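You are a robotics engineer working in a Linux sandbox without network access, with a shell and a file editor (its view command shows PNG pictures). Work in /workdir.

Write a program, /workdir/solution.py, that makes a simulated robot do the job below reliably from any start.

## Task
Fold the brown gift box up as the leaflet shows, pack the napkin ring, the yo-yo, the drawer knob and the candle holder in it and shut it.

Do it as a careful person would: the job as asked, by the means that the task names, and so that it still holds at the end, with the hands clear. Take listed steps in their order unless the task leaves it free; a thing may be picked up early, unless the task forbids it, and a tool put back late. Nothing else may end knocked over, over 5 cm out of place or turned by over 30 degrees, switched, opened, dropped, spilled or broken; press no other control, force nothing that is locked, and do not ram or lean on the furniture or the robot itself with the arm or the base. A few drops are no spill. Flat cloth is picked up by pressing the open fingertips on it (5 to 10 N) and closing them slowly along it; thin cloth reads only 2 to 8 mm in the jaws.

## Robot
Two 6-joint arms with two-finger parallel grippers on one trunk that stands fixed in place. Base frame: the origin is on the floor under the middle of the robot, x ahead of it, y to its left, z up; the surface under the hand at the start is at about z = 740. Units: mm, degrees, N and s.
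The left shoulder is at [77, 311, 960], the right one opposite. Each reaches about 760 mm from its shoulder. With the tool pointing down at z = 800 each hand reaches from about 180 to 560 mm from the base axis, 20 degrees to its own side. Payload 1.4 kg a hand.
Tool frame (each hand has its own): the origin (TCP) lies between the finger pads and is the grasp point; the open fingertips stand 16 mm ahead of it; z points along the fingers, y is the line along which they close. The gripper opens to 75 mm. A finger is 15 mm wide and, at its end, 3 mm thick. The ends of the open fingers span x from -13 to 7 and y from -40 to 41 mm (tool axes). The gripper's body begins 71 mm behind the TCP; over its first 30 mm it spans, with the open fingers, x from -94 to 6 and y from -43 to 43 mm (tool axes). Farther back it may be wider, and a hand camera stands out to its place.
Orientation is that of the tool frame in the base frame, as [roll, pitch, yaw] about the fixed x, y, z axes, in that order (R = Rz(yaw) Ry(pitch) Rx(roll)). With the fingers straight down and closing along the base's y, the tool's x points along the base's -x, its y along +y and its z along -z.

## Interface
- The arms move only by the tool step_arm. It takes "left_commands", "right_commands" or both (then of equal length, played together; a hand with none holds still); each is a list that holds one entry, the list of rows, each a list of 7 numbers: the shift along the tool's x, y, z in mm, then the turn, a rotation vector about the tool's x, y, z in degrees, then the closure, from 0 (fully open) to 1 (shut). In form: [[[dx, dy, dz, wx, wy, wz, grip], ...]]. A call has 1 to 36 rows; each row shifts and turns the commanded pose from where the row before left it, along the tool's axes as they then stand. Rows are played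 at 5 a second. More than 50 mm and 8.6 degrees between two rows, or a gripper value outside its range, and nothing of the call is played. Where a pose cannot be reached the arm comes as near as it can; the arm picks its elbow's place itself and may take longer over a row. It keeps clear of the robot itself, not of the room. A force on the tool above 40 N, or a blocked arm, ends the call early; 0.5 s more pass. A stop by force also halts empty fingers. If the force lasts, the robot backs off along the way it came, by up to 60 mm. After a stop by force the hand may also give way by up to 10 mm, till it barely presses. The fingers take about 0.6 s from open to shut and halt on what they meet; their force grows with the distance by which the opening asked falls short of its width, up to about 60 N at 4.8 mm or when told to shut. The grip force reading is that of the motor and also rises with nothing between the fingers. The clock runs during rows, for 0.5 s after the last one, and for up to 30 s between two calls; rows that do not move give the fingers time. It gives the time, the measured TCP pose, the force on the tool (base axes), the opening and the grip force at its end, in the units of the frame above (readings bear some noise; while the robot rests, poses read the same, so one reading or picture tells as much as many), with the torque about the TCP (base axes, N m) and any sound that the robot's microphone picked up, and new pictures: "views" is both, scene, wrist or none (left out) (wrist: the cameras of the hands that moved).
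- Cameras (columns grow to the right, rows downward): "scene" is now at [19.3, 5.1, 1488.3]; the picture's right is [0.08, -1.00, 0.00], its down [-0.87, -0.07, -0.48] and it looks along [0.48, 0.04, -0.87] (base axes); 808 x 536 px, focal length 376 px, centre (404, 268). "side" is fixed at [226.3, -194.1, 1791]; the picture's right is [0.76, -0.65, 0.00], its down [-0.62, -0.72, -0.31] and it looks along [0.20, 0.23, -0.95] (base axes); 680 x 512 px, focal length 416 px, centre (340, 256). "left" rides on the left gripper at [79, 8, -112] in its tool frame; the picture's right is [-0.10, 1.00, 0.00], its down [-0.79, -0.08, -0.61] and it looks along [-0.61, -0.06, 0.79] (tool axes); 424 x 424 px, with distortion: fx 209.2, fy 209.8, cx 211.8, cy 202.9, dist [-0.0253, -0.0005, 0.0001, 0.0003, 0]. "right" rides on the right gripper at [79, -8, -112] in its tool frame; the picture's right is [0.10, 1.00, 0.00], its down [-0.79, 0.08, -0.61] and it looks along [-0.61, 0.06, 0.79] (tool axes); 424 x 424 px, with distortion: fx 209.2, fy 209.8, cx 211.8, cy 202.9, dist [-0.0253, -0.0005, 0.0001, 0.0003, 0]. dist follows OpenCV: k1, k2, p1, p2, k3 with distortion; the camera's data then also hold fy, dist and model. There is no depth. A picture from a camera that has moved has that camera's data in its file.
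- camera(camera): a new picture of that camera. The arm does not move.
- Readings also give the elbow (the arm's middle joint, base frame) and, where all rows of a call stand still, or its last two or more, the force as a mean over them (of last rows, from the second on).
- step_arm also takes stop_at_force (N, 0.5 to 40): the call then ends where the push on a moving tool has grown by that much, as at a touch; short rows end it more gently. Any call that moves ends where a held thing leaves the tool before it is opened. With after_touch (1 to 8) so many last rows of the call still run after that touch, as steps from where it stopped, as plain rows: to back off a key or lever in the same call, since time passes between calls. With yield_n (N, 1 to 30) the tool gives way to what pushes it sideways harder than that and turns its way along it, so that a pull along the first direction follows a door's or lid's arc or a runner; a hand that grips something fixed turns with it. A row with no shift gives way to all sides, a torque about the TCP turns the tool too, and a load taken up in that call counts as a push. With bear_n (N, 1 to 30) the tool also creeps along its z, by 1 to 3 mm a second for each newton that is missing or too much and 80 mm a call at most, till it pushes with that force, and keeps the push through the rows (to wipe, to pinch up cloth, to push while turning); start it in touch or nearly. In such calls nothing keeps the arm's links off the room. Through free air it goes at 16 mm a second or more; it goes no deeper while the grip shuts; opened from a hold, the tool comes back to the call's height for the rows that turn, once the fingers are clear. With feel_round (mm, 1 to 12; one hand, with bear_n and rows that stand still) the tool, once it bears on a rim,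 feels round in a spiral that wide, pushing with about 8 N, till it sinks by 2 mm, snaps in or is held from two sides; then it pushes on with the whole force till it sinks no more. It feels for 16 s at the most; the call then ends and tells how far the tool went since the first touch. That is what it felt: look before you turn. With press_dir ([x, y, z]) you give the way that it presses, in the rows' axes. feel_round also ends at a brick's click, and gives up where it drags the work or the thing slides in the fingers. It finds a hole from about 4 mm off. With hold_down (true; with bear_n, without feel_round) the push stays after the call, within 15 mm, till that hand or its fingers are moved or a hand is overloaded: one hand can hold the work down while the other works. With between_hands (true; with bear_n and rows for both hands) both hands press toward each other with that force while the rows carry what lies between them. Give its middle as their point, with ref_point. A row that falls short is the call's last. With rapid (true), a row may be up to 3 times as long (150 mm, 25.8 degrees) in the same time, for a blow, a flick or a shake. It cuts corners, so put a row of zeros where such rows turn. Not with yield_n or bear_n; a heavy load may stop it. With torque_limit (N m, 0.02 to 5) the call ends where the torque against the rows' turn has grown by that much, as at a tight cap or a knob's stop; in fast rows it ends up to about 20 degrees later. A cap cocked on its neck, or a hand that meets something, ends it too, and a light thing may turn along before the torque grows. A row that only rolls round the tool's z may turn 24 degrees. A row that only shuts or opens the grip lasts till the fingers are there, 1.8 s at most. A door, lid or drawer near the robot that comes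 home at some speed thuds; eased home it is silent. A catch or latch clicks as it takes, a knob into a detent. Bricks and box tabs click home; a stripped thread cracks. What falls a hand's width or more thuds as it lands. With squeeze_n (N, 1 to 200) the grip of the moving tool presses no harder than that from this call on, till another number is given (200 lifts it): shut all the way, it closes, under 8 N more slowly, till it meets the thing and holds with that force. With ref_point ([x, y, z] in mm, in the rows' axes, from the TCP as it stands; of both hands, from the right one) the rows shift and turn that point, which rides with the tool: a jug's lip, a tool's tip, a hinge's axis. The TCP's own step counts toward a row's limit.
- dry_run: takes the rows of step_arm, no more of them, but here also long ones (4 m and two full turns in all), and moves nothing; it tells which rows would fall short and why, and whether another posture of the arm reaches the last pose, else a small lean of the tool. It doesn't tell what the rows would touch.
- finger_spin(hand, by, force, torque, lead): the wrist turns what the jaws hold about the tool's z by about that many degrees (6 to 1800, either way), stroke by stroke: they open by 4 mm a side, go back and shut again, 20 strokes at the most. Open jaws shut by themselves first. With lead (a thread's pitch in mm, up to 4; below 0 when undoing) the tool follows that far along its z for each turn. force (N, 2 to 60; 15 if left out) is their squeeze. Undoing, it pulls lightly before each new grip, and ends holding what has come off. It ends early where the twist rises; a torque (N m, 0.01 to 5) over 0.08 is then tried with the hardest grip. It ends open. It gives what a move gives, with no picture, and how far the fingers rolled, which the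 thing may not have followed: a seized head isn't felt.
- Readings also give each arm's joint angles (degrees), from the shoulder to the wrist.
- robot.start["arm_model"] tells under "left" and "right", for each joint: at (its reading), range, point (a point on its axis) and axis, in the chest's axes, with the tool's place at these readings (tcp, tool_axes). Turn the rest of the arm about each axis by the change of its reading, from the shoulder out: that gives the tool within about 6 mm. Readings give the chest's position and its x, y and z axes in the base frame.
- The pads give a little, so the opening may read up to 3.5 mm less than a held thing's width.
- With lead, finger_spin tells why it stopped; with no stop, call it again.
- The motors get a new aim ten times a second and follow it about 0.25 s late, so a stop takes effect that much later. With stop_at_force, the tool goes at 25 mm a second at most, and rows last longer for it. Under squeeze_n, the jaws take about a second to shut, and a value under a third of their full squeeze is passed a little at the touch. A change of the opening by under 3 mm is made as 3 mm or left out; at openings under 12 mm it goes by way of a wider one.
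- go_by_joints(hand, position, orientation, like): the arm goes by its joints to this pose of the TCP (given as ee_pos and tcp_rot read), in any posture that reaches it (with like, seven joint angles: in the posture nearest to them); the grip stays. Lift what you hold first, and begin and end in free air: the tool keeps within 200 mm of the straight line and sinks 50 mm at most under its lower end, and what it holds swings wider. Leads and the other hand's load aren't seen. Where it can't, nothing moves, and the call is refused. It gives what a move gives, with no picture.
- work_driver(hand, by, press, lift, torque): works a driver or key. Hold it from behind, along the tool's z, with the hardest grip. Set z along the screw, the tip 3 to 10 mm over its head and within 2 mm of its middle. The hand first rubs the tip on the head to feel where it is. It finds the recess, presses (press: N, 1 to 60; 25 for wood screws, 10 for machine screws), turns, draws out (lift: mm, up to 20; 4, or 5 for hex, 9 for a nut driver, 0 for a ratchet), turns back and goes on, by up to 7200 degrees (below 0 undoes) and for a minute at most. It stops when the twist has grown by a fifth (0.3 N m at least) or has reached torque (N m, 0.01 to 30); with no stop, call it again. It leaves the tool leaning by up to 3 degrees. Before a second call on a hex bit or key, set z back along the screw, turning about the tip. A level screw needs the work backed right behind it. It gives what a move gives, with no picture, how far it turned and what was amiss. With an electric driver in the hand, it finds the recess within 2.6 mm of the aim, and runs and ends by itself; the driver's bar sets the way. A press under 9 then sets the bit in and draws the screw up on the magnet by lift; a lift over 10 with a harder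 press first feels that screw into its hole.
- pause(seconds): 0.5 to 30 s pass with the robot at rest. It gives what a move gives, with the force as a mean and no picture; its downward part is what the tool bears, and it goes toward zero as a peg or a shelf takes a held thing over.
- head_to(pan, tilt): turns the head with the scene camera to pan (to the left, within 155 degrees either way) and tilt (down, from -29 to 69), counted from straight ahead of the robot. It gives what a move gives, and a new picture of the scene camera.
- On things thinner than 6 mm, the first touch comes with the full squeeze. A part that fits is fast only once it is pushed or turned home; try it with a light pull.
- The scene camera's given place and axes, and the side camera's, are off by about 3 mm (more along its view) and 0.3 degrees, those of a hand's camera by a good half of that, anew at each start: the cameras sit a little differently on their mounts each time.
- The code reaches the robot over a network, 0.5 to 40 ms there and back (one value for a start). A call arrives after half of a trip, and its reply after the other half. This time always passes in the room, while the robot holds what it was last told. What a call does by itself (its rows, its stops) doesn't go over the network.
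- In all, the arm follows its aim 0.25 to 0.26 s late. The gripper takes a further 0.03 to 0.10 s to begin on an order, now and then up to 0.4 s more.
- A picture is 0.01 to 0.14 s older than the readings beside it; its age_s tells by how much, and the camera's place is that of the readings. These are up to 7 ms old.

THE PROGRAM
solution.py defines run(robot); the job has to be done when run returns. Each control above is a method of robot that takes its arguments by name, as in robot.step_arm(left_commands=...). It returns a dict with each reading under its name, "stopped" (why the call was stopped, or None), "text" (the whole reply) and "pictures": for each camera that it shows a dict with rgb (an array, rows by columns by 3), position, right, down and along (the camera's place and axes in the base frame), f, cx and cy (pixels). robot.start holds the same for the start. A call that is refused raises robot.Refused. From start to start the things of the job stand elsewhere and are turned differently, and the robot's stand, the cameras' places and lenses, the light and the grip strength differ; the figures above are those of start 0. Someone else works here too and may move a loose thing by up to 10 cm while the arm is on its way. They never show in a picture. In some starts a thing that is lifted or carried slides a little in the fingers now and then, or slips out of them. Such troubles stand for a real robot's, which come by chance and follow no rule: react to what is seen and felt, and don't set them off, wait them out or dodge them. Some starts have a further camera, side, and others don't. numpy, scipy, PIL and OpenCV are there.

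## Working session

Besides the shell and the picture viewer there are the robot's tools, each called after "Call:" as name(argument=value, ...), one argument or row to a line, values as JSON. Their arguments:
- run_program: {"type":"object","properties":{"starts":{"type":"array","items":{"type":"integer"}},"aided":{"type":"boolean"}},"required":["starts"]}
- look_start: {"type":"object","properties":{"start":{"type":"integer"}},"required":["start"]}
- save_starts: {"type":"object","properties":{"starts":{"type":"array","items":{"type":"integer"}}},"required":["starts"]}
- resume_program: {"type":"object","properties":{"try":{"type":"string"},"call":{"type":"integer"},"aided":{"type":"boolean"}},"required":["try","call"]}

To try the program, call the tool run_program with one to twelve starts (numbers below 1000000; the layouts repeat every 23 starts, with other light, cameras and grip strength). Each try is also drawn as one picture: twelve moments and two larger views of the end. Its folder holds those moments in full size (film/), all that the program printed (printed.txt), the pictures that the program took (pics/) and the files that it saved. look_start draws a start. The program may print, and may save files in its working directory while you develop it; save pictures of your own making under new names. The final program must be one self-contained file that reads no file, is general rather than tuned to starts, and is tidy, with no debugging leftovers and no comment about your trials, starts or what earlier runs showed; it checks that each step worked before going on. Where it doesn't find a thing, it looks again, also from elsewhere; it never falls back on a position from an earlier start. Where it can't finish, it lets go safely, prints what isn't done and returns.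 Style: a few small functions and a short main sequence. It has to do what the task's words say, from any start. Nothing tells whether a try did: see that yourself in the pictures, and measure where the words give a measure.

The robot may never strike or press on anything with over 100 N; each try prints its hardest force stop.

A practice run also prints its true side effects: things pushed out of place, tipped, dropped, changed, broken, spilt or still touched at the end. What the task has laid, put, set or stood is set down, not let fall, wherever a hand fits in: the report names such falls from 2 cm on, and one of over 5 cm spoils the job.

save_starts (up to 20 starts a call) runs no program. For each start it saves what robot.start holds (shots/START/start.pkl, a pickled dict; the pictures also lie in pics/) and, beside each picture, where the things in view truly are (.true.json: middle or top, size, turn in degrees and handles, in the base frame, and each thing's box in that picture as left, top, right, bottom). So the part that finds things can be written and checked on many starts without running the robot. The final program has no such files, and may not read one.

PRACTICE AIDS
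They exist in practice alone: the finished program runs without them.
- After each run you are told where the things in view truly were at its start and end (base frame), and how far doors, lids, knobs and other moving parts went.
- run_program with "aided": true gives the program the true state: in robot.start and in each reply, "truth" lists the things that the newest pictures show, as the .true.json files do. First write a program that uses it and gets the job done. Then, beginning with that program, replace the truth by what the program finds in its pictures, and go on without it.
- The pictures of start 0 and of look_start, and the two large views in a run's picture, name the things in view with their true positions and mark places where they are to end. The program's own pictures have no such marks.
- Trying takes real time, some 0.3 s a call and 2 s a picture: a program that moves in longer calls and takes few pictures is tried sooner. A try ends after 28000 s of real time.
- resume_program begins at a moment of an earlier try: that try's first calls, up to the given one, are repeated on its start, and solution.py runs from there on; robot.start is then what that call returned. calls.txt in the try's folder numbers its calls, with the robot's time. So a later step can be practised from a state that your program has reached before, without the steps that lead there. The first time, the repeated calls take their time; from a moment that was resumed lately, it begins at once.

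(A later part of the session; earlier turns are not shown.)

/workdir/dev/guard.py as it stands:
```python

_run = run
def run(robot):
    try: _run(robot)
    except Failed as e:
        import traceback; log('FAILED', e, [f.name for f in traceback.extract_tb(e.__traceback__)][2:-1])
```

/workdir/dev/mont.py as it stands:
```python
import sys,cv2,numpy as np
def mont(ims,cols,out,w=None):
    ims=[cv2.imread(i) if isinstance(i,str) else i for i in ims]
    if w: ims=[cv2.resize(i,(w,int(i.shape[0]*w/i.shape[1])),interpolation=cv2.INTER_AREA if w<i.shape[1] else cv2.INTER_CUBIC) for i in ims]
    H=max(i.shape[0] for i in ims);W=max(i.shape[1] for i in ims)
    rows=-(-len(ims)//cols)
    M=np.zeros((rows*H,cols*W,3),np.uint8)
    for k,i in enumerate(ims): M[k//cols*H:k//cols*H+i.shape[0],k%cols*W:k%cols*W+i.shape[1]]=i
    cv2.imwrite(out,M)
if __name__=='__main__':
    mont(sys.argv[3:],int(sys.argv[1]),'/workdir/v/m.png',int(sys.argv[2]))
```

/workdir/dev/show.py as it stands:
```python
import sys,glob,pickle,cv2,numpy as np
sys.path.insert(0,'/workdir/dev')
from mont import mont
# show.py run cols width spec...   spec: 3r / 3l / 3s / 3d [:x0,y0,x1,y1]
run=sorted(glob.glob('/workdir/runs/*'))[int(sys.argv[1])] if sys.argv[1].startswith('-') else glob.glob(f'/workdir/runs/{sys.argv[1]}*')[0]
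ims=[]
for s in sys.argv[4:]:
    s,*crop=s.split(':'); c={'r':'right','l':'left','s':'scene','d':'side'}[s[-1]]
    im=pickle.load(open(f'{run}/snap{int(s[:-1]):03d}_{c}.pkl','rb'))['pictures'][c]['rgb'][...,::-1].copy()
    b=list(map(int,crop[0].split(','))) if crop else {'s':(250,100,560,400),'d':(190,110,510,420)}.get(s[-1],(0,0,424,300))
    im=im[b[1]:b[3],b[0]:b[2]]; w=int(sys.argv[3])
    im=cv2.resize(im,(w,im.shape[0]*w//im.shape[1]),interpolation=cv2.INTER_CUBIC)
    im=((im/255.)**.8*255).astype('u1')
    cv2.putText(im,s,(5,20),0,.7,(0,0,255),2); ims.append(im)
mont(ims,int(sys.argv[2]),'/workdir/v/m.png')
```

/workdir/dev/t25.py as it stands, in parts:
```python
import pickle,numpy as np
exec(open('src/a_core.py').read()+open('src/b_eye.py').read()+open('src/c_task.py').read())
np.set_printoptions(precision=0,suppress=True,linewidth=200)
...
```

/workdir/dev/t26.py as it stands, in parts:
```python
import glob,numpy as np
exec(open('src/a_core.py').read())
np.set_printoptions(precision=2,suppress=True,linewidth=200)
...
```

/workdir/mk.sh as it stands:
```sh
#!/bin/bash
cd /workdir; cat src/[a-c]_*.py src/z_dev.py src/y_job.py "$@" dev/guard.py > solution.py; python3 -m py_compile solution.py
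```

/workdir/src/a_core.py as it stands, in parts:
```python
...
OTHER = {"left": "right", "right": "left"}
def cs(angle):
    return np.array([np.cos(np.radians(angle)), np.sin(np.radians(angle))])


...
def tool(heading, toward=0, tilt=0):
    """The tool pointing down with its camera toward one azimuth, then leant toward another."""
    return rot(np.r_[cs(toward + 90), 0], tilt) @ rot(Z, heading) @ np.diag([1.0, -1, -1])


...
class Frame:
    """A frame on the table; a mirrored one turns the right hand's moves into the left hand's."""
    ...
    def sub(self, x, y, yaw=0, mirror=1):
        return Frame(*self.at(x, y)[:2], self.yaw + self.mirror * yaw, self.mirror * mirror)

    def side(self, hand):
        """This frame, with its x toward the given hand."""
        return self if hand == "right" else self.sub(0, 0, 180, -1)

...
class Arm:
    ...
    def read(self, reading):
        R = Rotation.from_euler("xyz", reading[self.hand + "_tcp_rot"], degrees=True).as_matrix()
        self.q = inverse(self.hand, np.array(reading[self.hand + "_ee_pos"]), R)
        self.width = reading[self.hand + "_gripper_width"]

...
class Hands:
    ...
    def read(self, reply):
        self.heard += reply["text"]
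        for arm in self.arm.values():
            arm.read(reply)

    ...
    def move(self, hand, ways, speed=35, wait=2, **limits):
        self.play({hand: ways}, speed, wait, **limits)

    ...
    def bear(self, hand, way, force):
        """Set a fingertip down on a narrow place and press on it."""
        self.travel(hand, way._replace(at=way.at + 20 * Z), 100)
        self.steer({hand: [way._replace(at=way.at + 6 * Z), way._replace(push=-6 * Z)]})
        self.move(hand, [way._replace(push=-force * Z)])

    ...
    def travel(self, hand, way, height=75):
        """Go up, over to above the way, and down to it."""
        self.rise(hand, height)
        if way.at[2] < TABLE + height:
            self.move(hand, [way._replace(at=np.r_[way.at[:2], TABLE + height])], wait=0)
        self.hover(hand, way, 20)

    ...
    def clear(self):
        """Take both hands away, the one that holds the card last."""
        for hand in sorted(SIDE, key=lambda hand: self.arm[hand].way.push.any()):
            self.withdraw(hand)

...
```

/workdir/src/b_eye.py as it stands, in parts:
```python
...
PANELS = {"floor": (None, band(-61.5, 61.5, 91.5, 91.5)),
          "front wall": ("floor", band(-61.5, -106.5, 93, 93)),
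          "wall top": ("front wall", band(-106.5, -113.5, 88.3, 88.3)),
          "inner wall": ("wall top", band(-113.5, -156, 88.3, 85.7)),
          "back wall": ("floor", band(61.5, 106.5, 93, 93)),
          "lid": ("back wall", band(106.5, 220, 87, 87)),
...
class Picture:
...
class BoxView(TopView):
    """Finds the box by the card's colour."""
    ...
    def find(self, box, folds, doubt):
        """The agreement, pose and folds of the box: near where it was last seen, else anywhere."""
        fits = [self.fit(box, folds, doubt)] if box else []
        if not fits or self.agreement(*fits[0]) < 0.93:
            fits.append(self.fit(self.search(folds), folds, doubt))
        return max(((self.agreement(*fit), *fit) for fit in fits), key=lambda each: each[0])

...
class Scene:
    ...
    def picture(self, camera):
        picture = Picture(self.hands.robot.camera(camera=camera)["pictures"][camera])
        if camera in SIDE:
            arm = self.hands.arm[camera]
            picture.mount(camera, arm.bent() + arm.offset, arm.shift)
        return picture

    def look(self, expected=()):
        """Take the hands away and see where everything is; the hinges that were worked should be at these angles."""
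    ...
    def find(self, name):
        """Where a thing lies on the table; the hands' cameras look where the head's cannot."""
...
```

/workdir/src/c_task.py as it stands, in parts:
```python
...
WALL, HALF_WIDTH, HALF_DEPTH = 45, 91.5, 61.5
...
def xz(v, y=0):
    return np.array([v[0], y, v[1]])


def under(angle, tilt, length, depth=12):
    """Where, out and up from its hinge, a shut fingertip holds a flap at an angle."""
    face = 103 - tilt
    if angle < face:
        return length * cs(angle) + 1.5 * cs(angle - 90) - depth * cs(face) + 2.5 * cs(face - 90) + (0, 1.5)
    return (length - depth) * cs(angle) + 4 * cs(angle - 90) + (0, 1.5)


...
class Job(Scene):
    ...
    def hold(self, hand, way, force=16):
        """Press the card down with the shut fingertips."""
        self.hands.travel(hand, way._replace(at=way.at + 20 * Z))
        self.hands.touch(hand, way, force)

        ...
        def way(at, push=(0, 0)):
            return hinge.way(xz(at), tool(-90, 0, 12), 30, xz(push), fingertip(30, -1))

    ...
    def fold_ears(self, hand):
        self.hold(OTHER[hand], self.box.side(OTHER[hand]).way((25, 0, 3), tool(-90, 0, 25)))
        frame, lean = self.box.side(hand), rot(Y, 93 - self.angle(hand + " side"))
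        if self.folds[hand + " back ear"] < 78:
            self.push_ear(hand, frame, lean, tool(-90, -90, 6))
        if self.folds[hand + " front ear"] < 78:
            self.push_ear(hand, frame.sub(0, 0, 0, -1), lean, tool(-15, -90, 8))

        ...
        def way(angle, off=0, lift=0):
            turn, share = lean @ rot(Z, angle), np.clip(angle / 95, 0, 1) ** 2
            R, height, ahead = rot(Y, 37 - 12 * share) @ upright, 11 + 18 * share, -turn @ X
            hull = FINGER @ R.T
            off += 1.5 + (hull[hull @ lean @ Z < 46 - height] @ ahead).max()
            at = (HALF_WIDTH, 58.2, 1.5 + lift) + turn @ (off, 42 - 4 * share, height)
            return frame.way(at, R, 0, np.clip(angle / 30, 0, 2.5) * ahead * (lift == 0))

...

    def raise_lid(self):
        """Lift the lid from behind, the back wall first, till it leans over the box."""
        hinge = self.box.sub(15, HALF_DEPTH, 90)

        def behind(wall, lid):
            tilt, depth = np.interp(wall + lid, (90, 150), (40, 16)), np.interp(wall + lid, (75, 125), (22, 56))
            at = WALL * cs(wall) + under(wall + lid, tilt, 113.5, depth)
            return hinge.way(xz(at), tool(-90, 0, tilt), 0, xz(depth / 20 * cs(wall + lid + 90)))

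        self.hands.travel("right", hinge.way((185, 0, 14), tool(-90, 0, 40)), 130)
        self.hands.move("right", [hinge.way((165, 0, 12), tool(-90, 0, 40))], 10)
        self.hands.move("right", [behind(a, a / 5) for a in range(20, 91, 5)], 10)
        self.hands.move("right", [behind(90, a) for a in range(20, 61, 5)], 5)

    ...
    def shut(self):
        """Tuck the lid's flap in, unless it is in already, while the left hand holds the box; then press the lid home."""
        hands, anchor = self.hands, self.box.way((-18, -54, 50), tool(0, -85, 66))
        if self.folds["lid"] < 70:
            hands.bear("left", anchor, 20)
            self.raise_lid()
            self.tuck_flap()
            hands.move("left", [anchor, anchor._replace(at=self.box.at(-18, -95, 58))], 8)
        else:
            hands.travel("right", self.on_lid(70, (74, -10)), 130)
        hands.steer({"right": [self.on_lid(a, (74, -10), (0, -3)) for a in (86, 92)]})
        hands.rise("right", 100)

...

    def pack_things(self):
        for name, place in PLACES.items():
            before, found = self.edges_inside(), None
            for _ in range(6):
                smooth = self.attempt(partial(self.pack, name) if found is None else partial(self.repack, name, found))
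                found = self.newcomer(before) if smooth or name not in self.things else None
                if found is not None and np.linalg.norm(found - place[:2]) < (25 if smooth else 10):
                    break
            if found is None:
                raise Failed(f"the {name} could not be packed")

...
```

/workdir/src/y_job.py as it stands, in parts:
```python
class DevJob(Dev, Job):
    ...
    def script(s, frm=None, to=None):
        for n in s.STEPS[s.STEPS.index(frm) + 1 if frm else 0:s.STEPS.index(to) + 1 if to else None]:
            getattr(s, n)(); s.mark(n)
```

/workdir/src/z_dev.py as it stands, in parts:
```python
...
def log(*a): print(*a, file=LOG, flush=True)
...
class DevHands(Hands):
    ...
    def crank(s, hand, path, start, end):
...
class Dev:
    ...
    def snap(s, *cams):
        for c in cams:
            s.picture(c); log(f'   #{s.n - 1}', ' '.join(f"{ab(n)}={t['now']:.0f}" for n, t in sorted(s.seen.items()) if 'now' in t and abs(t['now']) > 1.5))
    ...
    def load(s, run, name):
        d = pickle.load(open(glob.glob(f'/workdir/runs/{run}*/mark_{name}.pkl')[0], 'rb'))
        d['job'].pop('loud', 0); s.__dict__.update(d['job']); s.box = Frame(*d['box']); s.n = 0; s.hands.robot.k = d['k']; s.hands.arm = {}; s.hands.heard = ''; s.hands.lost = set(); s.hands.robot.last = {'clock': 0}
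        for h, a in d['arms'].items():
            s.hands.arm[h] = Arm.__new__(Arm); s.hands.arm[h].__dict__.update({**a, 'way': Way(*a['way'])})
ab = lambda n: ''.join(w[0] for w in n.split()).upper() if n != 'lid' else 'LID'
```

View /workdir/v/m.png

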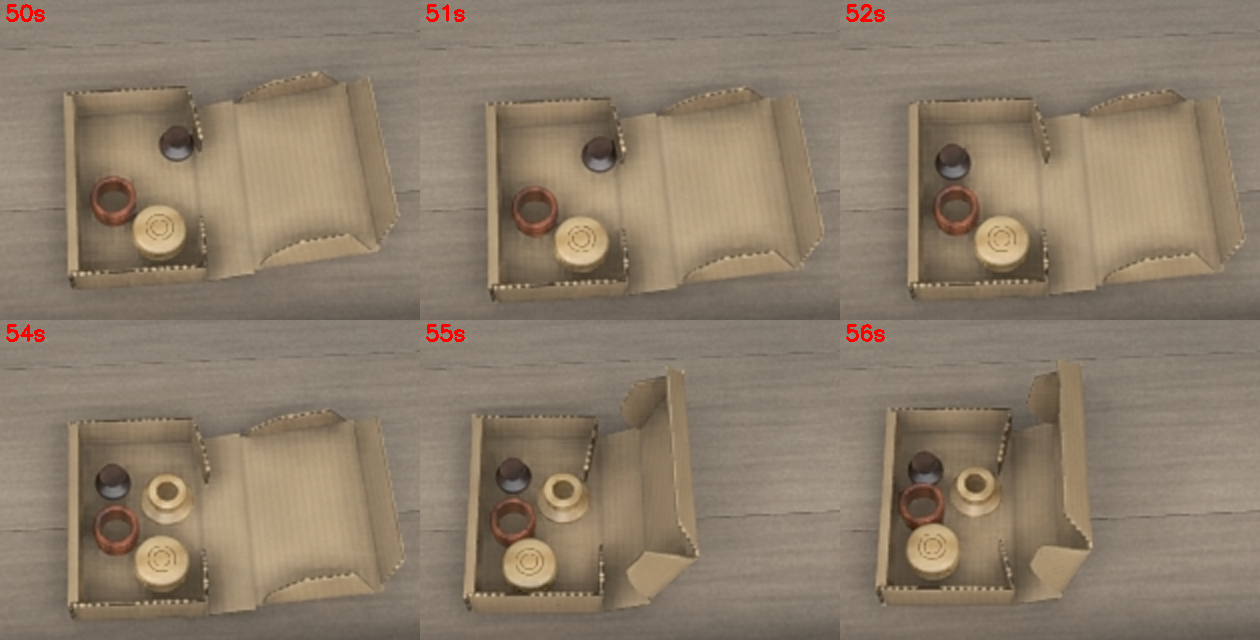

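```bash
cd /workdir; ls runs/112_start5/pics | head -5; cat > dev/f2.py <<'E'
def run(robot):
    j = DevJob(robot); H = j.hands; j.load('112_start5', 'c644'); H.quiet = False
    j.snap('scene')
    j.film = {'raise_lid': ('scene',), 'tuck_flap': ('scene',), 'steer': ('scene',), 'shut': ('scene',)}
    j.shut(); j.look({'back wall': 88, 'lid': 92})
E
./mk.sh dev/f2.py
```

```text
000_left.json
000_left.png
000_right.json
000_right.png
000_scene.json
```

Call:
resume_program(
  try="112_start5",
  call=644,
  aided=true,
)

```text
start 5: the program ran to its end; ended at 1289 s after 83 calls; force stops 0; side effects: none; picture: runs/113_start5/film.png
truly, at the start (base frame, mm): brown gift box middle [337.0, 38.0, 741.0], turned -73.0 degrees; napkin ring middle [250.0, 224.0, 754.0], turned 79.0 degrees; brown gift box inside top [338.0, 39.0, 743.0], turned -73.0 degrees; yo-yo middle [374.0, 356.0, 754.0], turned -119.0 degrees; drawer knob middle [444.0, -117.0, 753.0], turned -161.0 degrees; candle holder middle [281.0, -197.0, 753.0], turned -131.0 degrees; brown gift box left side middle [303.0, 147.0, 741.0], turned to 0.0 degrees (shut 90.0, open 0.0); brown gift box left back ear middle [383.0, 172.0, 741.0], turned to 0.0 degrees (shut 90.0, open 0.0); brown gift box right front ear middle [288.0, -96.0, 741.0], turned to -0.0 degrees (shut 90.0, open 0.0); brown gift box front wall middle [256.0, 13.0, 741.0], turned to -0.0 degrees (shut 90.0, open 0.0); brown gift box wall top middle [232.0, 5.0, 741.0], turned to -0.0 degrees (shut 90.0, open 0.0); brown gift box inner wall middle [207.0, -2.0, 741.0], turned to 0.0 degrees (shut 90.0, open 0.0); brown gift box right side middle [371.0, -71.0, 741.0], turned to 0.0 degrees (shut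 90.0, open 0.0); brown gift box left front ear middle [220.0, 121.0, 741.0], turned to -0.0 degrees (shut 90.0, open 0.0); brown gift box left lid wing middle [465.0, 186.0, 741.0], turned to 0.0 degrees (shut 90.0, open 0.0); brown gift box back wall middle [417.0, 63.0, 741.0], turned to -0.0 degrees (shut 90.0, open 0.0)
truly, at the end (base frame, mm): brown gift box middle [344.0, 15.0, 741.0], turned 177.0 degrees; napkin ring middle [345.0, 43.0, 757.0], turned 19.0 degrees; brown gift box inside top [344.0, 13.0, 743.0], turned 177.0 degrees; yo-yo middle [299.0, 34.0, 757.0], turned -95.0 degrees; drawer knob middle [387.0, 40.0, 756.0], turned -87.0 degrees; candle holder middle [363.0, -9.0, 756.0], turned 180.0 degrees; brown gift box lid flap middle [339.0, -89.0, 889.0], turned to 44.4 degrees (shut 90.0, open 0.0); brown gift box lid middle [338.0, -93.0, 819.0], turned to 55.0 degrees (shut 90.0, open 0.0); brown gift box right lid wing middle [256.0, -74.0, 823.0], turned to 103.4 degrees (shut 90.0, open 0.0); brown gift box wall top middle [346.0, 74.0, 787.0], turned to 89.9 degrees (shut 90.0, open 0.0); brown gift box left lid wing middle [424.0, -81.0, 823.0], turned to 98.2 degrees (shut 90.0, open 0.0); brown gift box right front ear middle [284.0, 77.0, 764.0], turned to 89.6 degrees (shut 90.0, open 0.0); brown gift box front wall middle [347.0, 77.0, 764.0], turned to 89.3 degrees (shut 90.0, open 0.0); brown gift box inner wall middle [346.0, 70.0, 764.0], turned to 89.2 degrees (shut 90.0, open 0.0); brown gift box left front ear middle [410.0, 70.0, 764.0], turned to 89.6 degrees (shut 90.0, open 0.0); brown gift box back wall middle [340.0, -66.0, 752.0], turned to 27.8 degrees (shut 90.0, open 0.0)
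truly, parts that move: brown gift box left side turns from 90 (shut) to 0 (open) degrees: 0 at the start, -0.1 to 140.4 on the way, 91.2 at the end; brown gift box left back ear turns from 90 (shut) to 0 (open) degrees: 0 at the start, -11.9 to 166.1 on the way, 103.2 at the end; brown gift box right front ear turns from 90 (shut) to 0 (open) degrees: -0 at the start, -11.3 to 162.3 on the way, 89.6 at the end; brown gift box front wall turns from 90 (shut) to 0 (open) degrees: -0 at the start, -0 to 90.5 on the way, 89.3 at the end; brown gift box wall top turns from 90 (shut) to 0 (open) degrees: -0 at the start, -0 to 98 on the way, 89.9 at the end; brown gift box inner wall turns from 90 (shut) to 0 (open) degrees: 0 at the start, 0 to 108.7 on the way, 89.2 at the end; brown gift box right side turns from 90 (shut) to 0 (open) degrees: 0 at the start, -0.1 to 140 on the way, 90.1 at the end; brown gift box left front ear turns from 90 (shut) to 0 (open) degrees: -0 at the start, -11.9 to 159.1 on the way, 89.6 at the end
```

```bash
cd /workdir; cat runs/113_start5/log.txt | sed 's/  */ /g' | cut -c1-170 | awk 'NR<26 || NR%3==0'; ls runs/113_start5/*.pkl | wc -l
```

```text
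 #0 BW=27 F=44 FW=89 IW=90 LFE=90 LW=98 LID=48 RFE=90 RW=103 WT=89
 #1 BW=27 FW=89 IW=90 LBE=103 LFE=90 LS=91 RBE=90 RFE=90 RS=92 WT=89
 #2 BW=27 FW=89 IW=90 LBE=103 LFE=90 LS=91 RBE=90 RFE=90 RS=92 WT=89
 #3 BW=27 FW=89 IW=90 LBE=103 LFE=90 LS=91 RBE=90 RFE=90 RS=92 WT=89
 #4 BW=27 FW=89 IW=90 LBE=103 LFE=90 LS=91 RBE=90 RFE=90 RS=92 WT=89
 #5 BW=27 FW=89 IW=90 LBE=103 LFE=90 LS=91 RBE=90 RFE=90 RS=92 WT=89
 steer 10 l e [-3. 1. -6.] push [-1. -0. -2.]
1218 l bear<shut [-23. -51. 46.] e [-5. 3. -4.] F [-1. -1. 17.] w0.0 
1225 r raise_lid<shut [ 20. 229. 10.] e [ 5. 3. -2.] F [-2. 1. -2.] w0.0 
 #6 FW=90 IW=90 LBE=103 LFE=90 LS=91 LID=48 RBE=90 RFE=90 RS=92 WT=89
1232 r raise_lid<shut [ 14. 43. 116.] e [-1. -1. 3.] F [3. 2. 2.] w0.0 
 #7 F=44 FW=90 IW=90 LFE=90 LS=91 LW=98 LID=74 RFE=90 RW=104 WT=89
1237 r raise_lid<shut [13. 10. 78.] e [-2. -4. -1.] F [3. 3. 2.] w0.0 
 #8 BW=58 F=45 FW=90 IW=90 LFE=90 LID=93 RBE=133 RFE=90 RW=141 WT=89
1240 r tuck_flap<shut [15. 20. 77.] e [-0. 6. -3.] F [ 3. 4. -0.] w70.7 
 #9 F=47 FW=90 IW=89 LFE=90 LS=91 LID=88 RBE=147 RFE=90 RW=125 WT=90
1244 r tuck_flap<shut [14. 24. 74.] e [-1. 10. -6.] F [3. 3. 0.] w61.9 
 #10 F=66 FW=90 IW=89 LFE=90 LID=93 RBE=148 RFE=90 RS=92 RW=124 WT=90
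 #11 F=74 FW=90 IW=89 LFE=90 LID=102 RBE=150 RFE=90 RS=92 RW=124 WT=90
 #12 F=70 FW=90 IW=89 LFE=90 LID=102 RBE=150 RFE=90 RS=92 RW=124 WT=90
 #13 F=68 FW=90 IW=89 LFE=90 LID=102 RBE=150 RFE=90 RS=92 RW=124 WT=90
 #14 F=68 FW=90 IW=89 LFE=90 LID=102 RBE=150 RFE=90 RS=92 RW=124 WT=90
 #15 F=66 FW=90 IW=89 LFE=90 LID=101 RBE=154 RFE=90 RS=92 RW=123 WT=90
 #16 F=66 FW=90 IW=89 LFE=90 LID=102 RBE=154 RFE=90 RS=92 RW=123 WT=90
 #17 F=66 FW=90 IW=89 LFE=90 LID=102 RBE=154 RFE=90 RS=92 RW=123 WT=90
 #19 F=68 FW=90 IW=89 LFE=90 LID=104 RBE=159 RFE=90 RS=92 RW=122 WT=90
 #22 F=68 FW=90 IW=89 LFE=90 LID=104 RBE=159 RFE=90 RS=92 RW=122 WT=90
 #25 F=70 FW=90 IW=89 LFE=90 LID=107 RBE=164 RFE=90 RS=92 RW=120 WT=90
1266 r tuck_flap<shut [17. 16. 55.] e [ 2. 11. -3.] F [-3. -2. 4.] w74.2 
 #28 F=56 FW=89 IW=89 LFE=90 LID=112 RBE=170 RFE=90 RS=92 RW=116 WT=90
 #31 F=56 FW=89 IW=89 LFE=90 LID=111 RBE=170 RFE=90 RS=92 RW=117 WT=90
 #34 F=56 FW=89 IW=89 LFE=90 LID=120 RBE=172 RFE=90 RS=90 RW=120 WT=90
 #36 [339. 18. 177.] (0.8 -0.3 -0.0) BW=25/28 LID=58/55 F=66/44 DK tilt 180 []
37
```

```bash
cd /workdir; python3 dev/show.py 113_start5 3 420 6s:330,170,560,350 7s:330,170,560,350 8s:330,170,560,350 10s:330,170,560,350 22s:330,170,560,350 34s:330,170,560,350
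```

```text
(no output)
```

View /workdir/v/m.png

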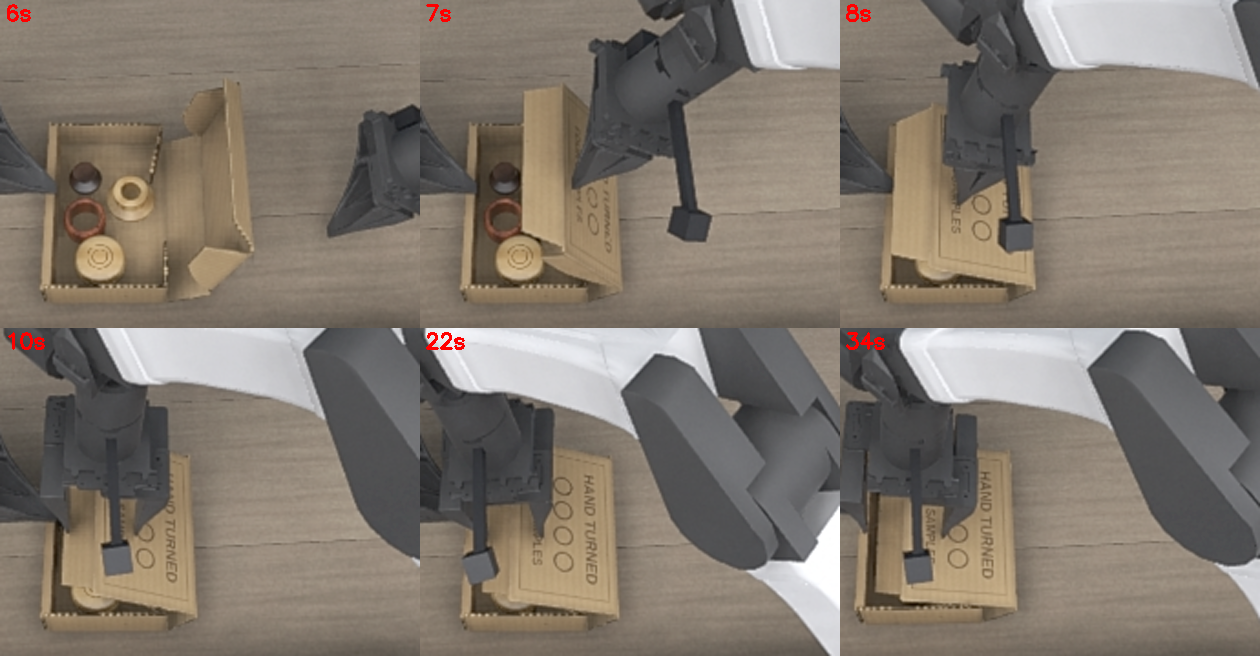

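```bash
cd /workdir; cat > dev/t27.py <<'E'
import sys,pickle,glob,re,numpy as np,cv2
from multiprocessing import Pool
exec(open('src/a_core.py').read()+open('src/b_eye.py').read())
np.set_printoptions(precision=0,suppress=True,linewidth=200)
def truth(d):
    t=d['truth']; t=t['things'] if isinstance(t,dict) else t
    return {x['name'].replace('brown gift box ', '').replace('brown gift ', '').replace('lid wing', 'wing').replace('lid flap', 'flap'): x for x in t}
def one(a):
    cv2.setNumThreads(1)
    r,mark,k=a
    m=pickle.load(open(f'{r}/mark_{mark}.pkl','rb')); J=m['job']; k=k or J['n']-1
    d=pickle.load(open(f'{r}/snap{k:03d}_scene.pkl','rb')); T={**J['T'],**truth(d)}
    exp={'left back ear':87,'right back ear':87}
    folds={**J['folds'],**exp}; doubt={n:100 if n in exp else 4 for n in PANELS if n in J['loose']}
    ag,box,f=BoxView(Picture(d['pictures']['scene'])).find(Frame(*m['box']),folds,doubt)
    return f"{r[5:]} #{k} ag {ag:.2f} "+' '.join(f"{n[0]}: was {J['folds'][n]:.0f} now {f[n]:.0f} true {T[n]['now']:.0f}{'' if n in truth(d) else '?'}" for n in exp)
jobs=[(r,'pack_things',0) for r in sorted(glob.glob('runs/1[01]*')) if glob.glob(r+'/mark_pack_things.pkl')]
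jobs+=[('runs/112_start5',m,0) for m in ('c545','c556','c575','c644')]
print('\n'.join(Pool().map(one,jobs)))
E
python3 dev/t27.py
```

```text
102_start16 #48 ag 1.00 l: was 85 now 92 true 82 r: was 90 now 121 true 89
102_start17 #50 ag 1.00 l: was 85 now 86 true 85 r: was 88 now 119 true 88
102_start18 #58 ag 1.00 l: was 72 now 73 true 73 r: was 87 now 78 true 89
102_start19 #52 ag 1.00 l: was 86 now 90 true 86? r: was 90 now 119 true 90
110_start18 #59 ag 1.00 l: was 85 now 88 true 84? r: was 88 now 122 true 90
110_start20 #51 ag 1.00 l: was 85 now 86 true 83 r: was 89 now 121 true 87
110_start22 #52 ag 1.00 l: was 86 now 90 true 83 r: was 90 now 118 true 89
111_start0 #52 ag 1.00 l: was 88 now 91 true 86 r: was 89 now 114 true 90
111_start1 #55 ag 1.00 l: was 89 now 92 true 86? r: was 88 now 111 true 88
111_start14 #53 ag 1.00 l: was 87 now 92 true 84 r: was 86 now 128 true 88
111_start9 #51 ag 1.00 l: was 92 now 96 true 86 r: was 91 now 112 true 88
112_start2 #52 ag 1.00 l: was 89 now 94 true 86? r: was 91 now 74 true 89
112_start3 #55 ag 1.00 l: was 85 now 89 true 83? r: was 92 now 110 true 89
112_start4 #52 ag 1.00 l: was 87 now 91 true 84? r: was 87 now 116 true 87
112_start5 #54 ag 1.00 l: was 82 now 82 true 77 r: was 88 now 112 true 89
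112_start6 #52 ag 1.00 l: was 88 now 94 true 84 r: was 92 now 103 true 90
112_start7 #54 ag 0.99 l: was 88 now 94 true 84? r: was 94 now 121 true 87
112_start5 #50 ag 1.00 l: was 83 now 85 true 80 r: was 88 now 117 true 89
112_start5 #51 ag 1.00 l: was 84 now 85 true 80 r: was 88 now 113 true 89
112_start5 #52 ag 1.00 l: was 83 now 80 true 77 r: was 88 now 112 true 89
112_start5 #55 ag 0.99 l: was 86 now 100 true 77? r: was 88 now 82 true 89?
```

```bash
cd /workdir; cat > dev/t28.py <<'E'
import sys,pickle,glob,re
def truth(d):
    t=d['truth']; t=t['things'] if isinstance(t,dict) else t
    return {x['name'].replace('brown gift box ', ''): x for x in t}
for r in sorted(glob.glob('runs/'+sys.argv[1]+'*')):
    act=None; out=[]; last={}
    for l in open(r+'/log.txt'):
        m=re.match(r'\d+s c\d+ (.*)',l)
        if m: act=m[1].replace('fold_','').replace('left','L').replace('right','R')[:12]
        m=re.match(r'\s+#(\d+) \[',l)
        if m:
            T=truth(pickle.load(open(f'{r}/snap{int(m[1]):03d}_scene.pkl','rb')))
            for n in ('left back ear','right back ear'):
                if n in T and T[n]['now']>30 and abs(T[n]['now']-last.get(n,0))>1.2:
                    out.append(f"{act}:{n[0]}{T[n]['now']:.0f}"); last[n]=T[n]['now']
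    print(r[5:],*out)
E
python3 dev/t28.py 11[012]
```

```text
110_start18 ears R:r91 pack napkin :l84 shut:l89
110_start20 ears R:r89 crease_end -:r87 carry:l83 shut:l89
110_start21
110_start22 ears R:r90 pack drawer :l83 shut:l89
111_start0 ears R:r91 wing L:r90 carry:l86 shut:l89
111_start1 ears R:r89 shut:l89
111_start13 ears R:r89
111_start14 ears R:r90 carry:l84 shut:l89
111_start21 ears R:r90 carry:l81 carry:r89
111_start9 ears R:r89 carry:l86 shut:l89
112_start2 ears R:r90 shut:l89
112_start3 ears R:r91 shut:l89
112_start4 ears R:r88 shut:l89
112_start5 ears R:r90 wing R:r89 carry:l80 repack drawe:l77
112_start6 ears R:r91 pack yo-yo:r90 pack candle :l84 shut:l89
112_start7 ears R:r88 shut:l89
```

```bash
cd /workdir; cat > dev/f2.py <<'E'
class J(DevJob):
    def look(s, expected=()):
        DevJob.look(s, expected)
        H = s.hands
        H.travel('left', s.box.side('left').way((60, 0, 95), tool(-90, -60, 10), 0), 120)
        s.picture('left'); log('      EARS', *[f"{ab(n)}={s.seen[n]['now']}" for n in ('left back ear', 'left side', 'right back ear', 'back wall') if n in s.seen])
        H.clear()
def run(robot):
    j = J(robot); H = j.hands; j.load('112_start5', 'c239')
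    j.script('raise_sides', 'fold_lid')
E
./mk.sh dev/f2.py
```

```text
(no output)
```

Call:
resume_program(
  try="112_start5",
  call=239,
  aided=true,
)

```text
start 5: the program ran to its end; ended at 1027 s after 295 calls; force stops 0; side effects: none; picture: runs/114_start5/film.png
truly, at the start (base frame, mm): brown gift box middle [337.0, 38.0, 741.0], turned -73.0 degrees; napkin ring middle [250.0, 224.0, 754.0], turned 79.0 degrees; brown gift box inside top [338.0, 39.0, 743.0], turned -73.0 degrees; yo-yo middle [374.0, 356.0, 754.0], turned -119.0 degrees; drawer knob middle [444.0, -117.0, 753.0], turned -161.0 degrees; candle holder middle [281.0, -197.0, 753.0], turned -131.0 degrees; brown gift box left side middle [303.0, 147.0, 741.0], turned to 0.0 degrees (shut 90.0, open 0.0); brown gift box left back ear middle [383.0, 172.0, 741.0], turned to 0.0 degrees (shut 90.0, open 0.0); brown gift box right front ear middle [288.0, -96.0, 741.0], turned to -0.0 degrees (shut 90.0, open 0.0); brown gift box front wall middle [256.0, 13.0, 741.0], turned to -0.0 degrees (shut 90.0, open 0.0); brown gift box wall top middle [232.0, 5.0, 741.0], turned to -0.0 degrees (shut 90.0, open 0.0); brown gift box inner wall middle [207.0, -2.0, 741.0], turned to 0.0 degrees (shut 90.0, open 0.0); brown gift box right side middle [371.0, -71.0, 741.0], turned to 0.0 degrees (shut 90.0, open 0.0); brown gift box left front ear middle [220.0, 121.0, 741.0], turned to -0.0 degrees (shut 90.0, open 0.0); brown gift box left lid wing middle [465.0, 186.0, 741.0], turned to 0.0 degrees (shut 90.0, open 0.0); brown gift box back wall middle [417.0, 63.0, 741.0], turned to -0.0 degrees (shut 90.0, open 0.0)
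truly, at the end (base frame, mm): brown gift box middle [341.0, -11.0, 741.0], turned -179.0 degrees; napkin ring middle [425.0, 285.0, 754.0], turned 79.0 degrees; brown gift box inside top [341.0, -12.0, 743.0], turned -179.0 degrees; yo-yo middle [374.0, 356.0, 754.0], turned -119.0 degrees; drawer knob middle [350.0, -445.0, 756.0], turned 140.0 degrees; candle holder middle [426.0, -445.0, 753.0], turned -128.0 degrees; brown gift box lid flap middle [344.0, -231.0, 805.0], turned to 45.1 degrees (shut 90.0, open 0.0); brown gift box right lid wing middle [258.0, -168.0, 788.0], turned to 98.8 degrees (shut 90.0, open 0.0); brown gift box lid middle [343.0, -169.0, 772.0], turned to 0.0 degrees (shut 90.0, open 0.0); brown gift box left lid wing middle [428.0, -166.0, 788.0], turned to 97.3 degrees (shut 90.0, open 0.0); brown gift box back wall middle [342.0, -94.0, 748.0], turned to 17.2 degrees (shut 90.0, open 0.0); brown gift box wall top middle [341.0, 48.0, 787.0], turned to 88.6 degrees (shut 90.0, open 0.0); brown gift box right back ear middle [276.0, -70.0, 764.0], turned to 89.0 degrees (shut 90.0, open 0.0); brown gift box front wall middle [341.0, 51.0, 764.0], turned to 89.3 degrees (shut 90.0, open 0.0); brown gift box right front ear middle [278.0, 47.0, 764.0], turned to 89.6 degrees (shut 90.0, open 0.0); brown gift box left back ear middle [409.0, -72.0, 764.0], turned to 81.2 degrees (shut 90.0, open 0.0)
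truly, parts that move: brown gift box left side turns from 90 (shut) to 0 (open) degrees: 0 at the start, -0.1 to 140.4 on the way, 89.1 at the end; brown gift box left back ear turns from 90 (shut) to 0 (open) degrees: 0 at the start, -11.9 to 166.4 on the way, 81.2 at the end; brown gift box right front ear turns from 90 (shut) to 0 (open) degrees: -0 at the start, -11.3 to 161.1 on the way, 89.6 at the end; brown gift box front wall turns from 90 (shut) to 0 (open) degrees: -0 at the start, -0 to 89.8 on the way, 89.3 at the end; brown gift box wall top turns from 90 (shut) to 0 (open) degrees: -0 at the start, -0 to 98 on the way, 88.6 at the end; brown gift box inner wall turns from 90 (shut) to 0 (open) degrees: 0 at the start, 0 to 107.4 on the way, 90.5 at the end; brown gift box right side turns from 90 (shut) to 0 (open) degrees: 0 at the start, -0.1 to 140 on the way, 89.1 at the end; brown gift box left front ear turns from 90 (shut) to 0 (open) degrees: -0 at the start, -11.9 to 160.3 on the way, 89.6 at the end
```

```bash
cd /workdir; grep -v "^   #\|hover" runs/114_start5/log.txt | cut -c1-120
```

```text
0s c239 fold_ears left
      EARS LBE=89.1 LS=68.5 RBE=-0.8 BW=0.0
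481s c264 fold_ears right
      EARS LBE=81.2 LS=75.7 RBE=90.1 BW=0.0
548s c289 crease_end 1
      EARS LBE=81.2 LS=75.7 RBE=89.2 BW=19.1
MARK turn_ears_in call 306
588s c306 carry
      EARS LBE=81.2 LS=75.7 RBE=89.2 BW=18.9
621s c322 crease_end -1
      EARS LBE=81.1 LS=75.7 RBE=89.2 BW=18.2
660s c339 roll_front
   TEXT ['steer', 'steer'] ['stopped in row 4 (left hand): the held thing left the tool; the commanded pose is now the m
   TEXT ['press_tabs', 'roll_front'] ['heard: click, click']
      EARS LBE=81.2 LS=89.1 RBE=89.1 BW=17.0
MARK lock_front call 388
761s c388 carry
      EARS LBE=81.2 LS=89.1 RBE=89.1 BW=17.0
794s c403 fold_wing left
      EARS LBE=81.2 LS=89.1 RBE=89.0 BW=17.0
861s c443 fold_wing right
      EARS LBE=81.2 LS=89.1 RBE=89.0 BW=16.9
929s c484 carry
      EARS LBE=81.2 LS=89.1 RBE=89.0 BW=16.8
969s c501 fold_lid_flap
   crank 27-1:3 27-1:4 29-2:5 31-1:6 35-1:6 41-1:6 46-2:7 54-1:7 63-1:7 70-2:7 86+0:6 94+7:6 94+4:6
      EARS LBE=81.2 LS=89.1 RBE=89.0 BW=17.2
MARK fold_lid call 534
```

```bash
cd /workdir; cat > dev/f2.py <<'E'
def run(robot):
    j = DevJob(robot); H = j.hands; j.load('112_start5', 'c259'); H.quiet = False
    j.snap('scene')
    j.film = {k: ('scene', 'left') for k in ('travel', 'hover', 'touch', 'rise', 'withdraw')}
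    j.film['push_ear'] = ('left',)
    j.fold_ears('right'); H.clear()
E
./mk.sh dev/f2.py
```

```text
(no output)
```

Call:
resume_program(
  try="112_start5",
  call=259,
  aided=true,
)

```text
start 5: the program ran to its end; ended at 530 s after 50 calls; force stops 0; side effects: none; picture: runs/115_start5/film.png
truly, at the start (base frame, mm): brown gift box middle [337.0, 38.0, 741.0], turned -73.0 degrees; napkin ring middle [250.0, 224.0, 754.0], turned 79.0 degrees; brown gift box inside top [338.0, 39.0, 743.0], turned -73.0 degrees; yo-yo middle [374.0, 356.0, 754.0], turned -119.0 degrees; drawer knob middle [444.0, -117.0, 753.0], turned -161.0 degrees; candle holder middle [281.0, -197.0, 753.0], turned -131.0 degrees; brown gift box left side middle [303.0, 147.0, 741.0], turned to 0.0 degrees (shut 90.0, open 0.0); brown gift box left back ear middle [383.0, 172.0, 741.0], turned to 0.0 degrees (shut 90.0, open 0.0); brown gift box right front ear middle [288.0, -96.0, 741.0], turned to -0.0 degrees (shut 90.0, open 0.0); brown gift box front wall middle [256.0, 13.0, 741.0], turned to -0.0 degrees (shut 90.0, open 0.0); brown gift box wall top middle [232.0, 5.0, 741.0], turned to -0.0 degrees (shut 90.0, open 0.0); brown gift box inner wall middle [207.0, -2.0, 741.0], turned to 0.0 degrees (shut 90.0, open 0.0); brown gift box right side middle [371.0, -71.0, 741.0], turned to 0.0 degrees (shut 90.0, open 0.0); brown gift box left front ear middle [220.0, 121.0, 741.0], turned to -0.0 degrees (shut 90.0, open 0.0); brown gift box left lid wing middle [465.0, 186.0, 741.0], turned to 0.0 degrees (shut 90.0, open 0.0); brown gift box back wall middle [417.0, 63.0, 741.0], turned to -0.0 degrees (shut 90.0, open 0.0)
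truly, at the end (base frame, mm): brown gift box middle [379.0, -92.0, 741.0], turned -93.0 degrees; napkin ring middle [425.0, 285.0, 754.0], turned 79.0 degrees; brown gift box inside top [381.0, -92.0, 743.0], turned -93.0 degrees; yo-yo middle [374.0, 356.0, 754.0], turned -119.0 degrees; drawer knob middle [350.0, -445.0, 756.0], turned 140.0 degrees; candle holder middle [426.0, -445.0, 753.0], turned -128.0 degrees; brown gift box right side middle [373.0, -192.0, 762.0], turned to 66.9 degrees (shut 90.0, open 0.0); brown gift box right front ear middle [315.0, -162.0, 773.0], turned to 85.8 degrees (shut 90.0, open 0.0); brown gift box right back ear middle [433.0, -172.0, 772.0], turned to 89.7 degrees (shut 90.0, open 0.0); brown gift box right lid wing middle [539.0, -204.0, 742.0], turned to 1.2 degrees (shut 90.0, open 0.0); brown gift box front wall middle [295.0, -87.0, 742.0], turned to 0.1 degrees (shut 90.0, open 0.0); brown gift box wall top middle [269.0, -86.0, 742.0], turned to -0.0 degrees (shut 90.0, open 0.0); brown gift box inner wall middle [244.0, -84.0, 742.0], turned to -0.0 degrees (shut 90.0, open 0.0); brown gift box back wall middle [463.0, -96.0, 742.0], turned to 0.1 degrees (shut 90.0, open 0.0); box leaflet middle [710.0, 379.0, 873.0], turned -72.0 degrees; brown gift box left front ear middle [321.0, -19.0, 770.0], turned to 83.0 degrees (shut 90.0, open 0.0)
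truly, parts that move: brown gift box left side turns from 90 (shut) to 0 (open) degrees: 0 at the start, 0 to 80.8 on the way, 76.8 at the end; brown gift box left back ear turns from 90 (shut) to 0 (open) degrees: 0 at the start, -0.7 to 166.1 on the way, 79.8 at the end; brown gift box right front ear turns from 90 (shut) to 0 (open) degrees: -0 at the start, -0.7 to 161.9 on the way, 85.8 at the end; brown gift box front wall turns from 90 (shut) to 0 (open) degrees: -0 at the start, -0 to 0.1 on the way, 0.1 at the end; brown gift box wall top turns from 90 (shut) to 0 (open) degrees: -0 at the start, -0 to -0 on the way, -0 at the end; brown gift box inner wall turns from 90 (shut) to 0 (open) degrees: 0 at the start, 0 to 0 on the way, -0 at the end; brown gift box right side turns from 90 (shut) to 0 (open) degrees: 0 at the start, 0 to 79.8 on the way, 66.9 at the end; brown gift box left front ear turns from 90 (shut) to 0 (open) degrees: -0 at the start, -0.7 to 159.1 on the way, 83 at the end
```

```bash
cd /workdir; cat runs/115_start5/log.txt | cut -c1-120
```

```text
   #0 LFE=83 RS=80
   #1 LBE=89 LFE=83 LS=69 RS=80
   #2 LBE=89 LFE=83 LS=69 RS=80
   #3 LBE=89 LFE=83 LS=69 RS=80
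   #4 LBE=89 LFE=83 LS=69 RS=80
   #5 LBE=89 LFE=83 LS=69 RS=80
   #6 LBE=89 LFE=83 LS=69 RS=80
   #7 LBE=82 LFE=83 LS=76 RS=80
   #8 LBE=82 LFE=83 LS=76 RS=80
   height l -2.2
   #9 LBE=81 LFE=83 LS=76 RS=80
   #10 LBE=81 LFE=83 LS=76 RS=80
   #11 LBE=81 LFE=83 LS=76 RS=80
   #12 LBE=81 LFE=83 LS=76 RS=80
   #13 LBE=81 LFE=83 LS=76 RS=80
   #14 LBE=81 LFE=83 LS=76 RS=80
495 r push_ear<fold_ears [79. 21. 30.] e [ 6. -6. -5.] F [-1.  3. -1.] w0.0 
   #15 LBE=81 LFE=83 LS=76 RBE=166 RS=75
498 r push_ear<fold_ears [59. 63. 86.] e [ 1.  1. -2.] F [-1.  0. -1.] w0.0 
   #16 LBE=81 LFE=83 LS=76 RBE=90 RS=70
   #17 LBE=80 LFE=83 LS=76 RBE=90 RS=70
   #18 LBE=80 LFE=83 LS=76 RBE=90 RS=70
   #19 LBE=80 LFE=83 LS=76 RBE=90 RS=70
   #20 LBE=80 LFE=83 LS=76 RBE=90 RS=70
   #21 LBE=80 LFE=83 LS=76 RBE=90 RS=70
   #22 LBE=80 LFE=83 LS=76 RBE=90 RS=70
515 r push_ear<fold_ears [ 82. -27.  32.] e [ 8. -0. -3.] F [-1. -3.  2.] w0.0 
   #23 LBE=80 LFE=83 LS=77 RBE=90 RFE=162 RS=67
518 r push_ear<fold_ears [ 58. -62.  87.] e [ 0.  2. -2.] F [ 1.  1. -2.] w0.0 
   #24 LBE=80 LFE=83 LS=77 RBE=90 RFE=86 RS=67
   #25 LBE=80 LFE=83 LS=77 RBE=90 RFE=86 RS=67
   #26 LBE=80 LFE=83 LS=77 RBE=90 RFE=86 RS=67
   #27 LBE=80 LFE=83 LS=77 RBE=90 RFE=86 RS=67
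   #28 LBE=80 LFE=83 LS=77 RBE=90 RFE=86 RS=67
   #29 LFE=83 RBE=90 RFE=86 RS=67
   #30 LFE=83 RBE=90 RFE=86 RS=67
```

```bash
cd /workdir; cat vr.sh dev/f5.py | head -40; python3 - <<'E'
s=open('src/c_task.py').read()
s=s.replace("self.hold(OTHER[hand], self.box.side(OTHER[hand]).way((25, 0, 3), tool(-90, 0, 25)))","self.hold(OTHER[hand], self.box.side(OTHER[hand]).way((25, -5, 3), tool(-90, 0, 9)))")
s=s.replace('''    def raise_lid(self):
''','''    def nudge_back_ears(self):
        """Push the back ears in: one that stands out jams the back wall."""
        for s in (-1, 1):
            out, against = (self.box.way((56 * s, y, 33), tool(90, 90, 15), 0, -push * Y) for y, push in ((84, 0), (54, 1)))
            self.hands.travel("right", out, 90)
            self.hands.move("right", [against, against, out], 6)

    def raise_back_wall(self):
        """Set the back wall upright once, so that it comes up before a lid whose hinge has gone soft."""
        hinge, R = self.box.sub(15, HALF_DEPTH, 90), tool(-90, 0, 40)
        self.hands.travel("right", hinge.way((85, 0, 12), R), 130)
        self.hands.move("right", [hinge.way((45, 0, 8), R)], 10)
        self.hands.crank("right", lambda a, force: hinge.way(xz(under(a, 42, WALL)), R, 0, xz(force * cs(a + 90))), 27, 92)
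        self.hands.move("right", [hinge.way((85, 0, 30), R)], 8)

    def raise_lid(self):
''')
s=s.replace('''            hands.bear("left", anchor, 20)
''','''            hands.bear("left", anchor, 20)
            self.nudge_back_ears() if self.folds["lid"] < 20 else self.raise_back_wall()
''')
open('src/c_task.py','w').write(s)
E
cat > dev/f2.py <<'E'
def run(robot):
    j = DevJob(robot); H = j.hands; j.load('112_start5', 'c644'); H.quiet = False
    j.film = {k: ('scene', 'left') for k in ('raise_lid', 'raise_back_wall', 'tuck_flap')}
    j.shut(); j.look({'back wall': 88, 'lid': 92})
E
./mk.sh dev/f2.py
```

```text
#!/bin/bash
mkdir -p /tmp/vr; cd /tmp/vr; python3 -c "
exec(open('/workdir/solution.py').read())
run(Virtual(${1:-3}))"; cat log.txt
def run(robot):
    j = DevJob(robot); H = j.hands; j.box = PACKING_POSE; j.folds.update(LOCKED)
    for n in PLACES:
        for f in ((0,0),(50,-25),(-50,30),(-55,-25),(55,30)):
            log(n, f); j.repack(n, np.array(f)); H.clear()
    for lid in (0, 80): j.folds['lid'] = lid; log('shut'); j.shut(); H.clear()
    log(H.worst)
```

Call:
resume_program(
  try="112_start5",
  call=644,
  aided=true,
)

```text
start 5: the program ran to its end; ended at 1307 s after 74 calls; force stops 0; side effects: none; picture: runs/116_start5/film.png
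truly, at the start (base frame, mm): brown gift box middle [337.0, 38.0, 741.0], turned -73.0 degrees; napkin ring middle [250.0, 224.0, 754.0], turned 79.0 degrees; brown gift box inside top [338.0, 39.0, 743.0], turned -73.0 degrees; yo-yo middle [374.0, 356.0, 754.0], turned -119.0 degrees; drawer knob middle [444.0, -117.0, 753.0], turned -161.0 degrees; candle holder middle [281.0, -197.0, 753.0], turned -131.0 degrees; brown gift box left side middle [303.0, 147.0, 741.0], turned to 0.0 degrees (shut 90.0, open 0.0); brown gift box left back ear middle [383.0, 172.0, 741.0], turned to 0.0 degrees (shut 90.0, open 0.0); brown gift box right front ear middle [288.0, -96.0, 741.0], turned to -0.0 degrees (shut 90.0, open 0.0); brown gift box front wall middle [256.0, 13.0, 741.0], turned to -0.0 degrees (shut 90.0, open 0.0); brown gift box wall top middle [232.0, 5.0, 741.0], turned to -0.0 degrees (shut 90.0, open 0.0); brown gift box inner wall middle [207.0, -2.0, 741.0], turned to 0.0 degrees (shut 90.0, open 0.0); brown gift box right side middle [371.0, -71.0, 741.0], turned to 0.0 degrees (shut 90.0, open 0.0); brown gift box left front ear middle [220.0, 121.0, 741.0], turned to -0.0 degrees (shut 90.0, open 0.0); brown gift box left lid wing middle [465.0, 186.0, 741.0], turned to 0.0 degrees (shut 90.0, open 0.0); brown gift box back wall middle [417.0, 63.0, 741.0], turned to -0.0 degrees (shut 90.0, open 0.0)
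truly, at the end (base frame, mm): brown gift box middle [344.0, -8.0, 741.0], turned 177.0 degrees; napkin ring middle [336.0, 17.0, 757.0], turned 22.0 degrees; brown gift box inside top [344.0, -10.0, 743.0], turned 177.0 degrees; yo-yo middle [291.0, 3.0, 757.0], turned -90.0 degrees; drawer knob middle [388.0, 17.0, 756.0], turned -87.0 degrees; candle holder middle [363.0, -34.0, 756.0], turned -180.0 degrees; brown gift box lid flap middle [339.0, -107.0, 894.0], turned to 44.4 degrees (shut 90.0, open 0.0); brown gift box lid middle [339.0, -112.0, 824.0], turned to 49.6 degrees (shut 90.0, open 0.0); brown gift box right lid wing middle [257.0, -92.0, 828.0], turned to 103.5 degrees (shut 90.0, open 0.0); brown gift box left lid wing middle [424.0, -101.0, 828.0], turned to 98.2 degrees (shut 90.0, open 0.0); brown gift box back wall middle [340.0, -88.0, 754.0], turned to 34.7 degrees (shut 90.0, open 0.0); brown gift box wall top middle [347.0, 50.0, 786.0], turned to 92.4 degrees (shut 90.0, open 0.0); brown gift box right back ear middle [276.0, -63.0, 763.0], turned to 89.5 degrees (shut 90.0, open 0.0); brown gift box front wall middle [348.0, 54.0, 764.0], turned to 89.4 degrees (shut 90.0, open 0.0); brown gift box inner wall middle [347.0, 46.0, 764.0], turned to 86.7 degrees (shut 90.0, open 0.0); brown gift box left back ear middle [408.0, -64.0, 764.0], turned to 103.2 degrees (shut 90.0, open 0.0)
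truly, parts that move: brown gift box left side turns from 90 (shut) to 0 (open) degrees: 0 at the start, 0 to 91.7 on the way, 91.3 at the end; brown gift box left back ear turns from 90 (shut) to 0 (open) degrees: 0 at the start, 0 to 103.2 on the way, 103.2 at the end; brown gift box right front ear turns from 90 (shut) to 0 (open) degrees: -0 at the start, -0 to -0 on the way, -0 at the end; brown gift box front wall turns from 90 (shut) to 0 (open) degrees: -0 at the start, -0 to 90.6 on the way, 89.4 at the end; brown gift box wall top turns from 90 (shut) to 0 (open) degrees: -0 at the start, -0 to 92.4 on the way, 92.4 at the end; brown gift box inner wall turns from 90 (shut) to 0 (open) degrees: 0 at the start, 0 to 89.9 on the way, 86.7 at the end; brown gift box right side turns from 90 (shut) to 0 (open) degrees: 0 at the start, 0 to 91.8 on the way, 91.7 at the end; brown gift box left front ear turns from 90 (shut) to 0 (open) degrees: -0 at the start, -0 to -0 on the way, -0 at the end
```

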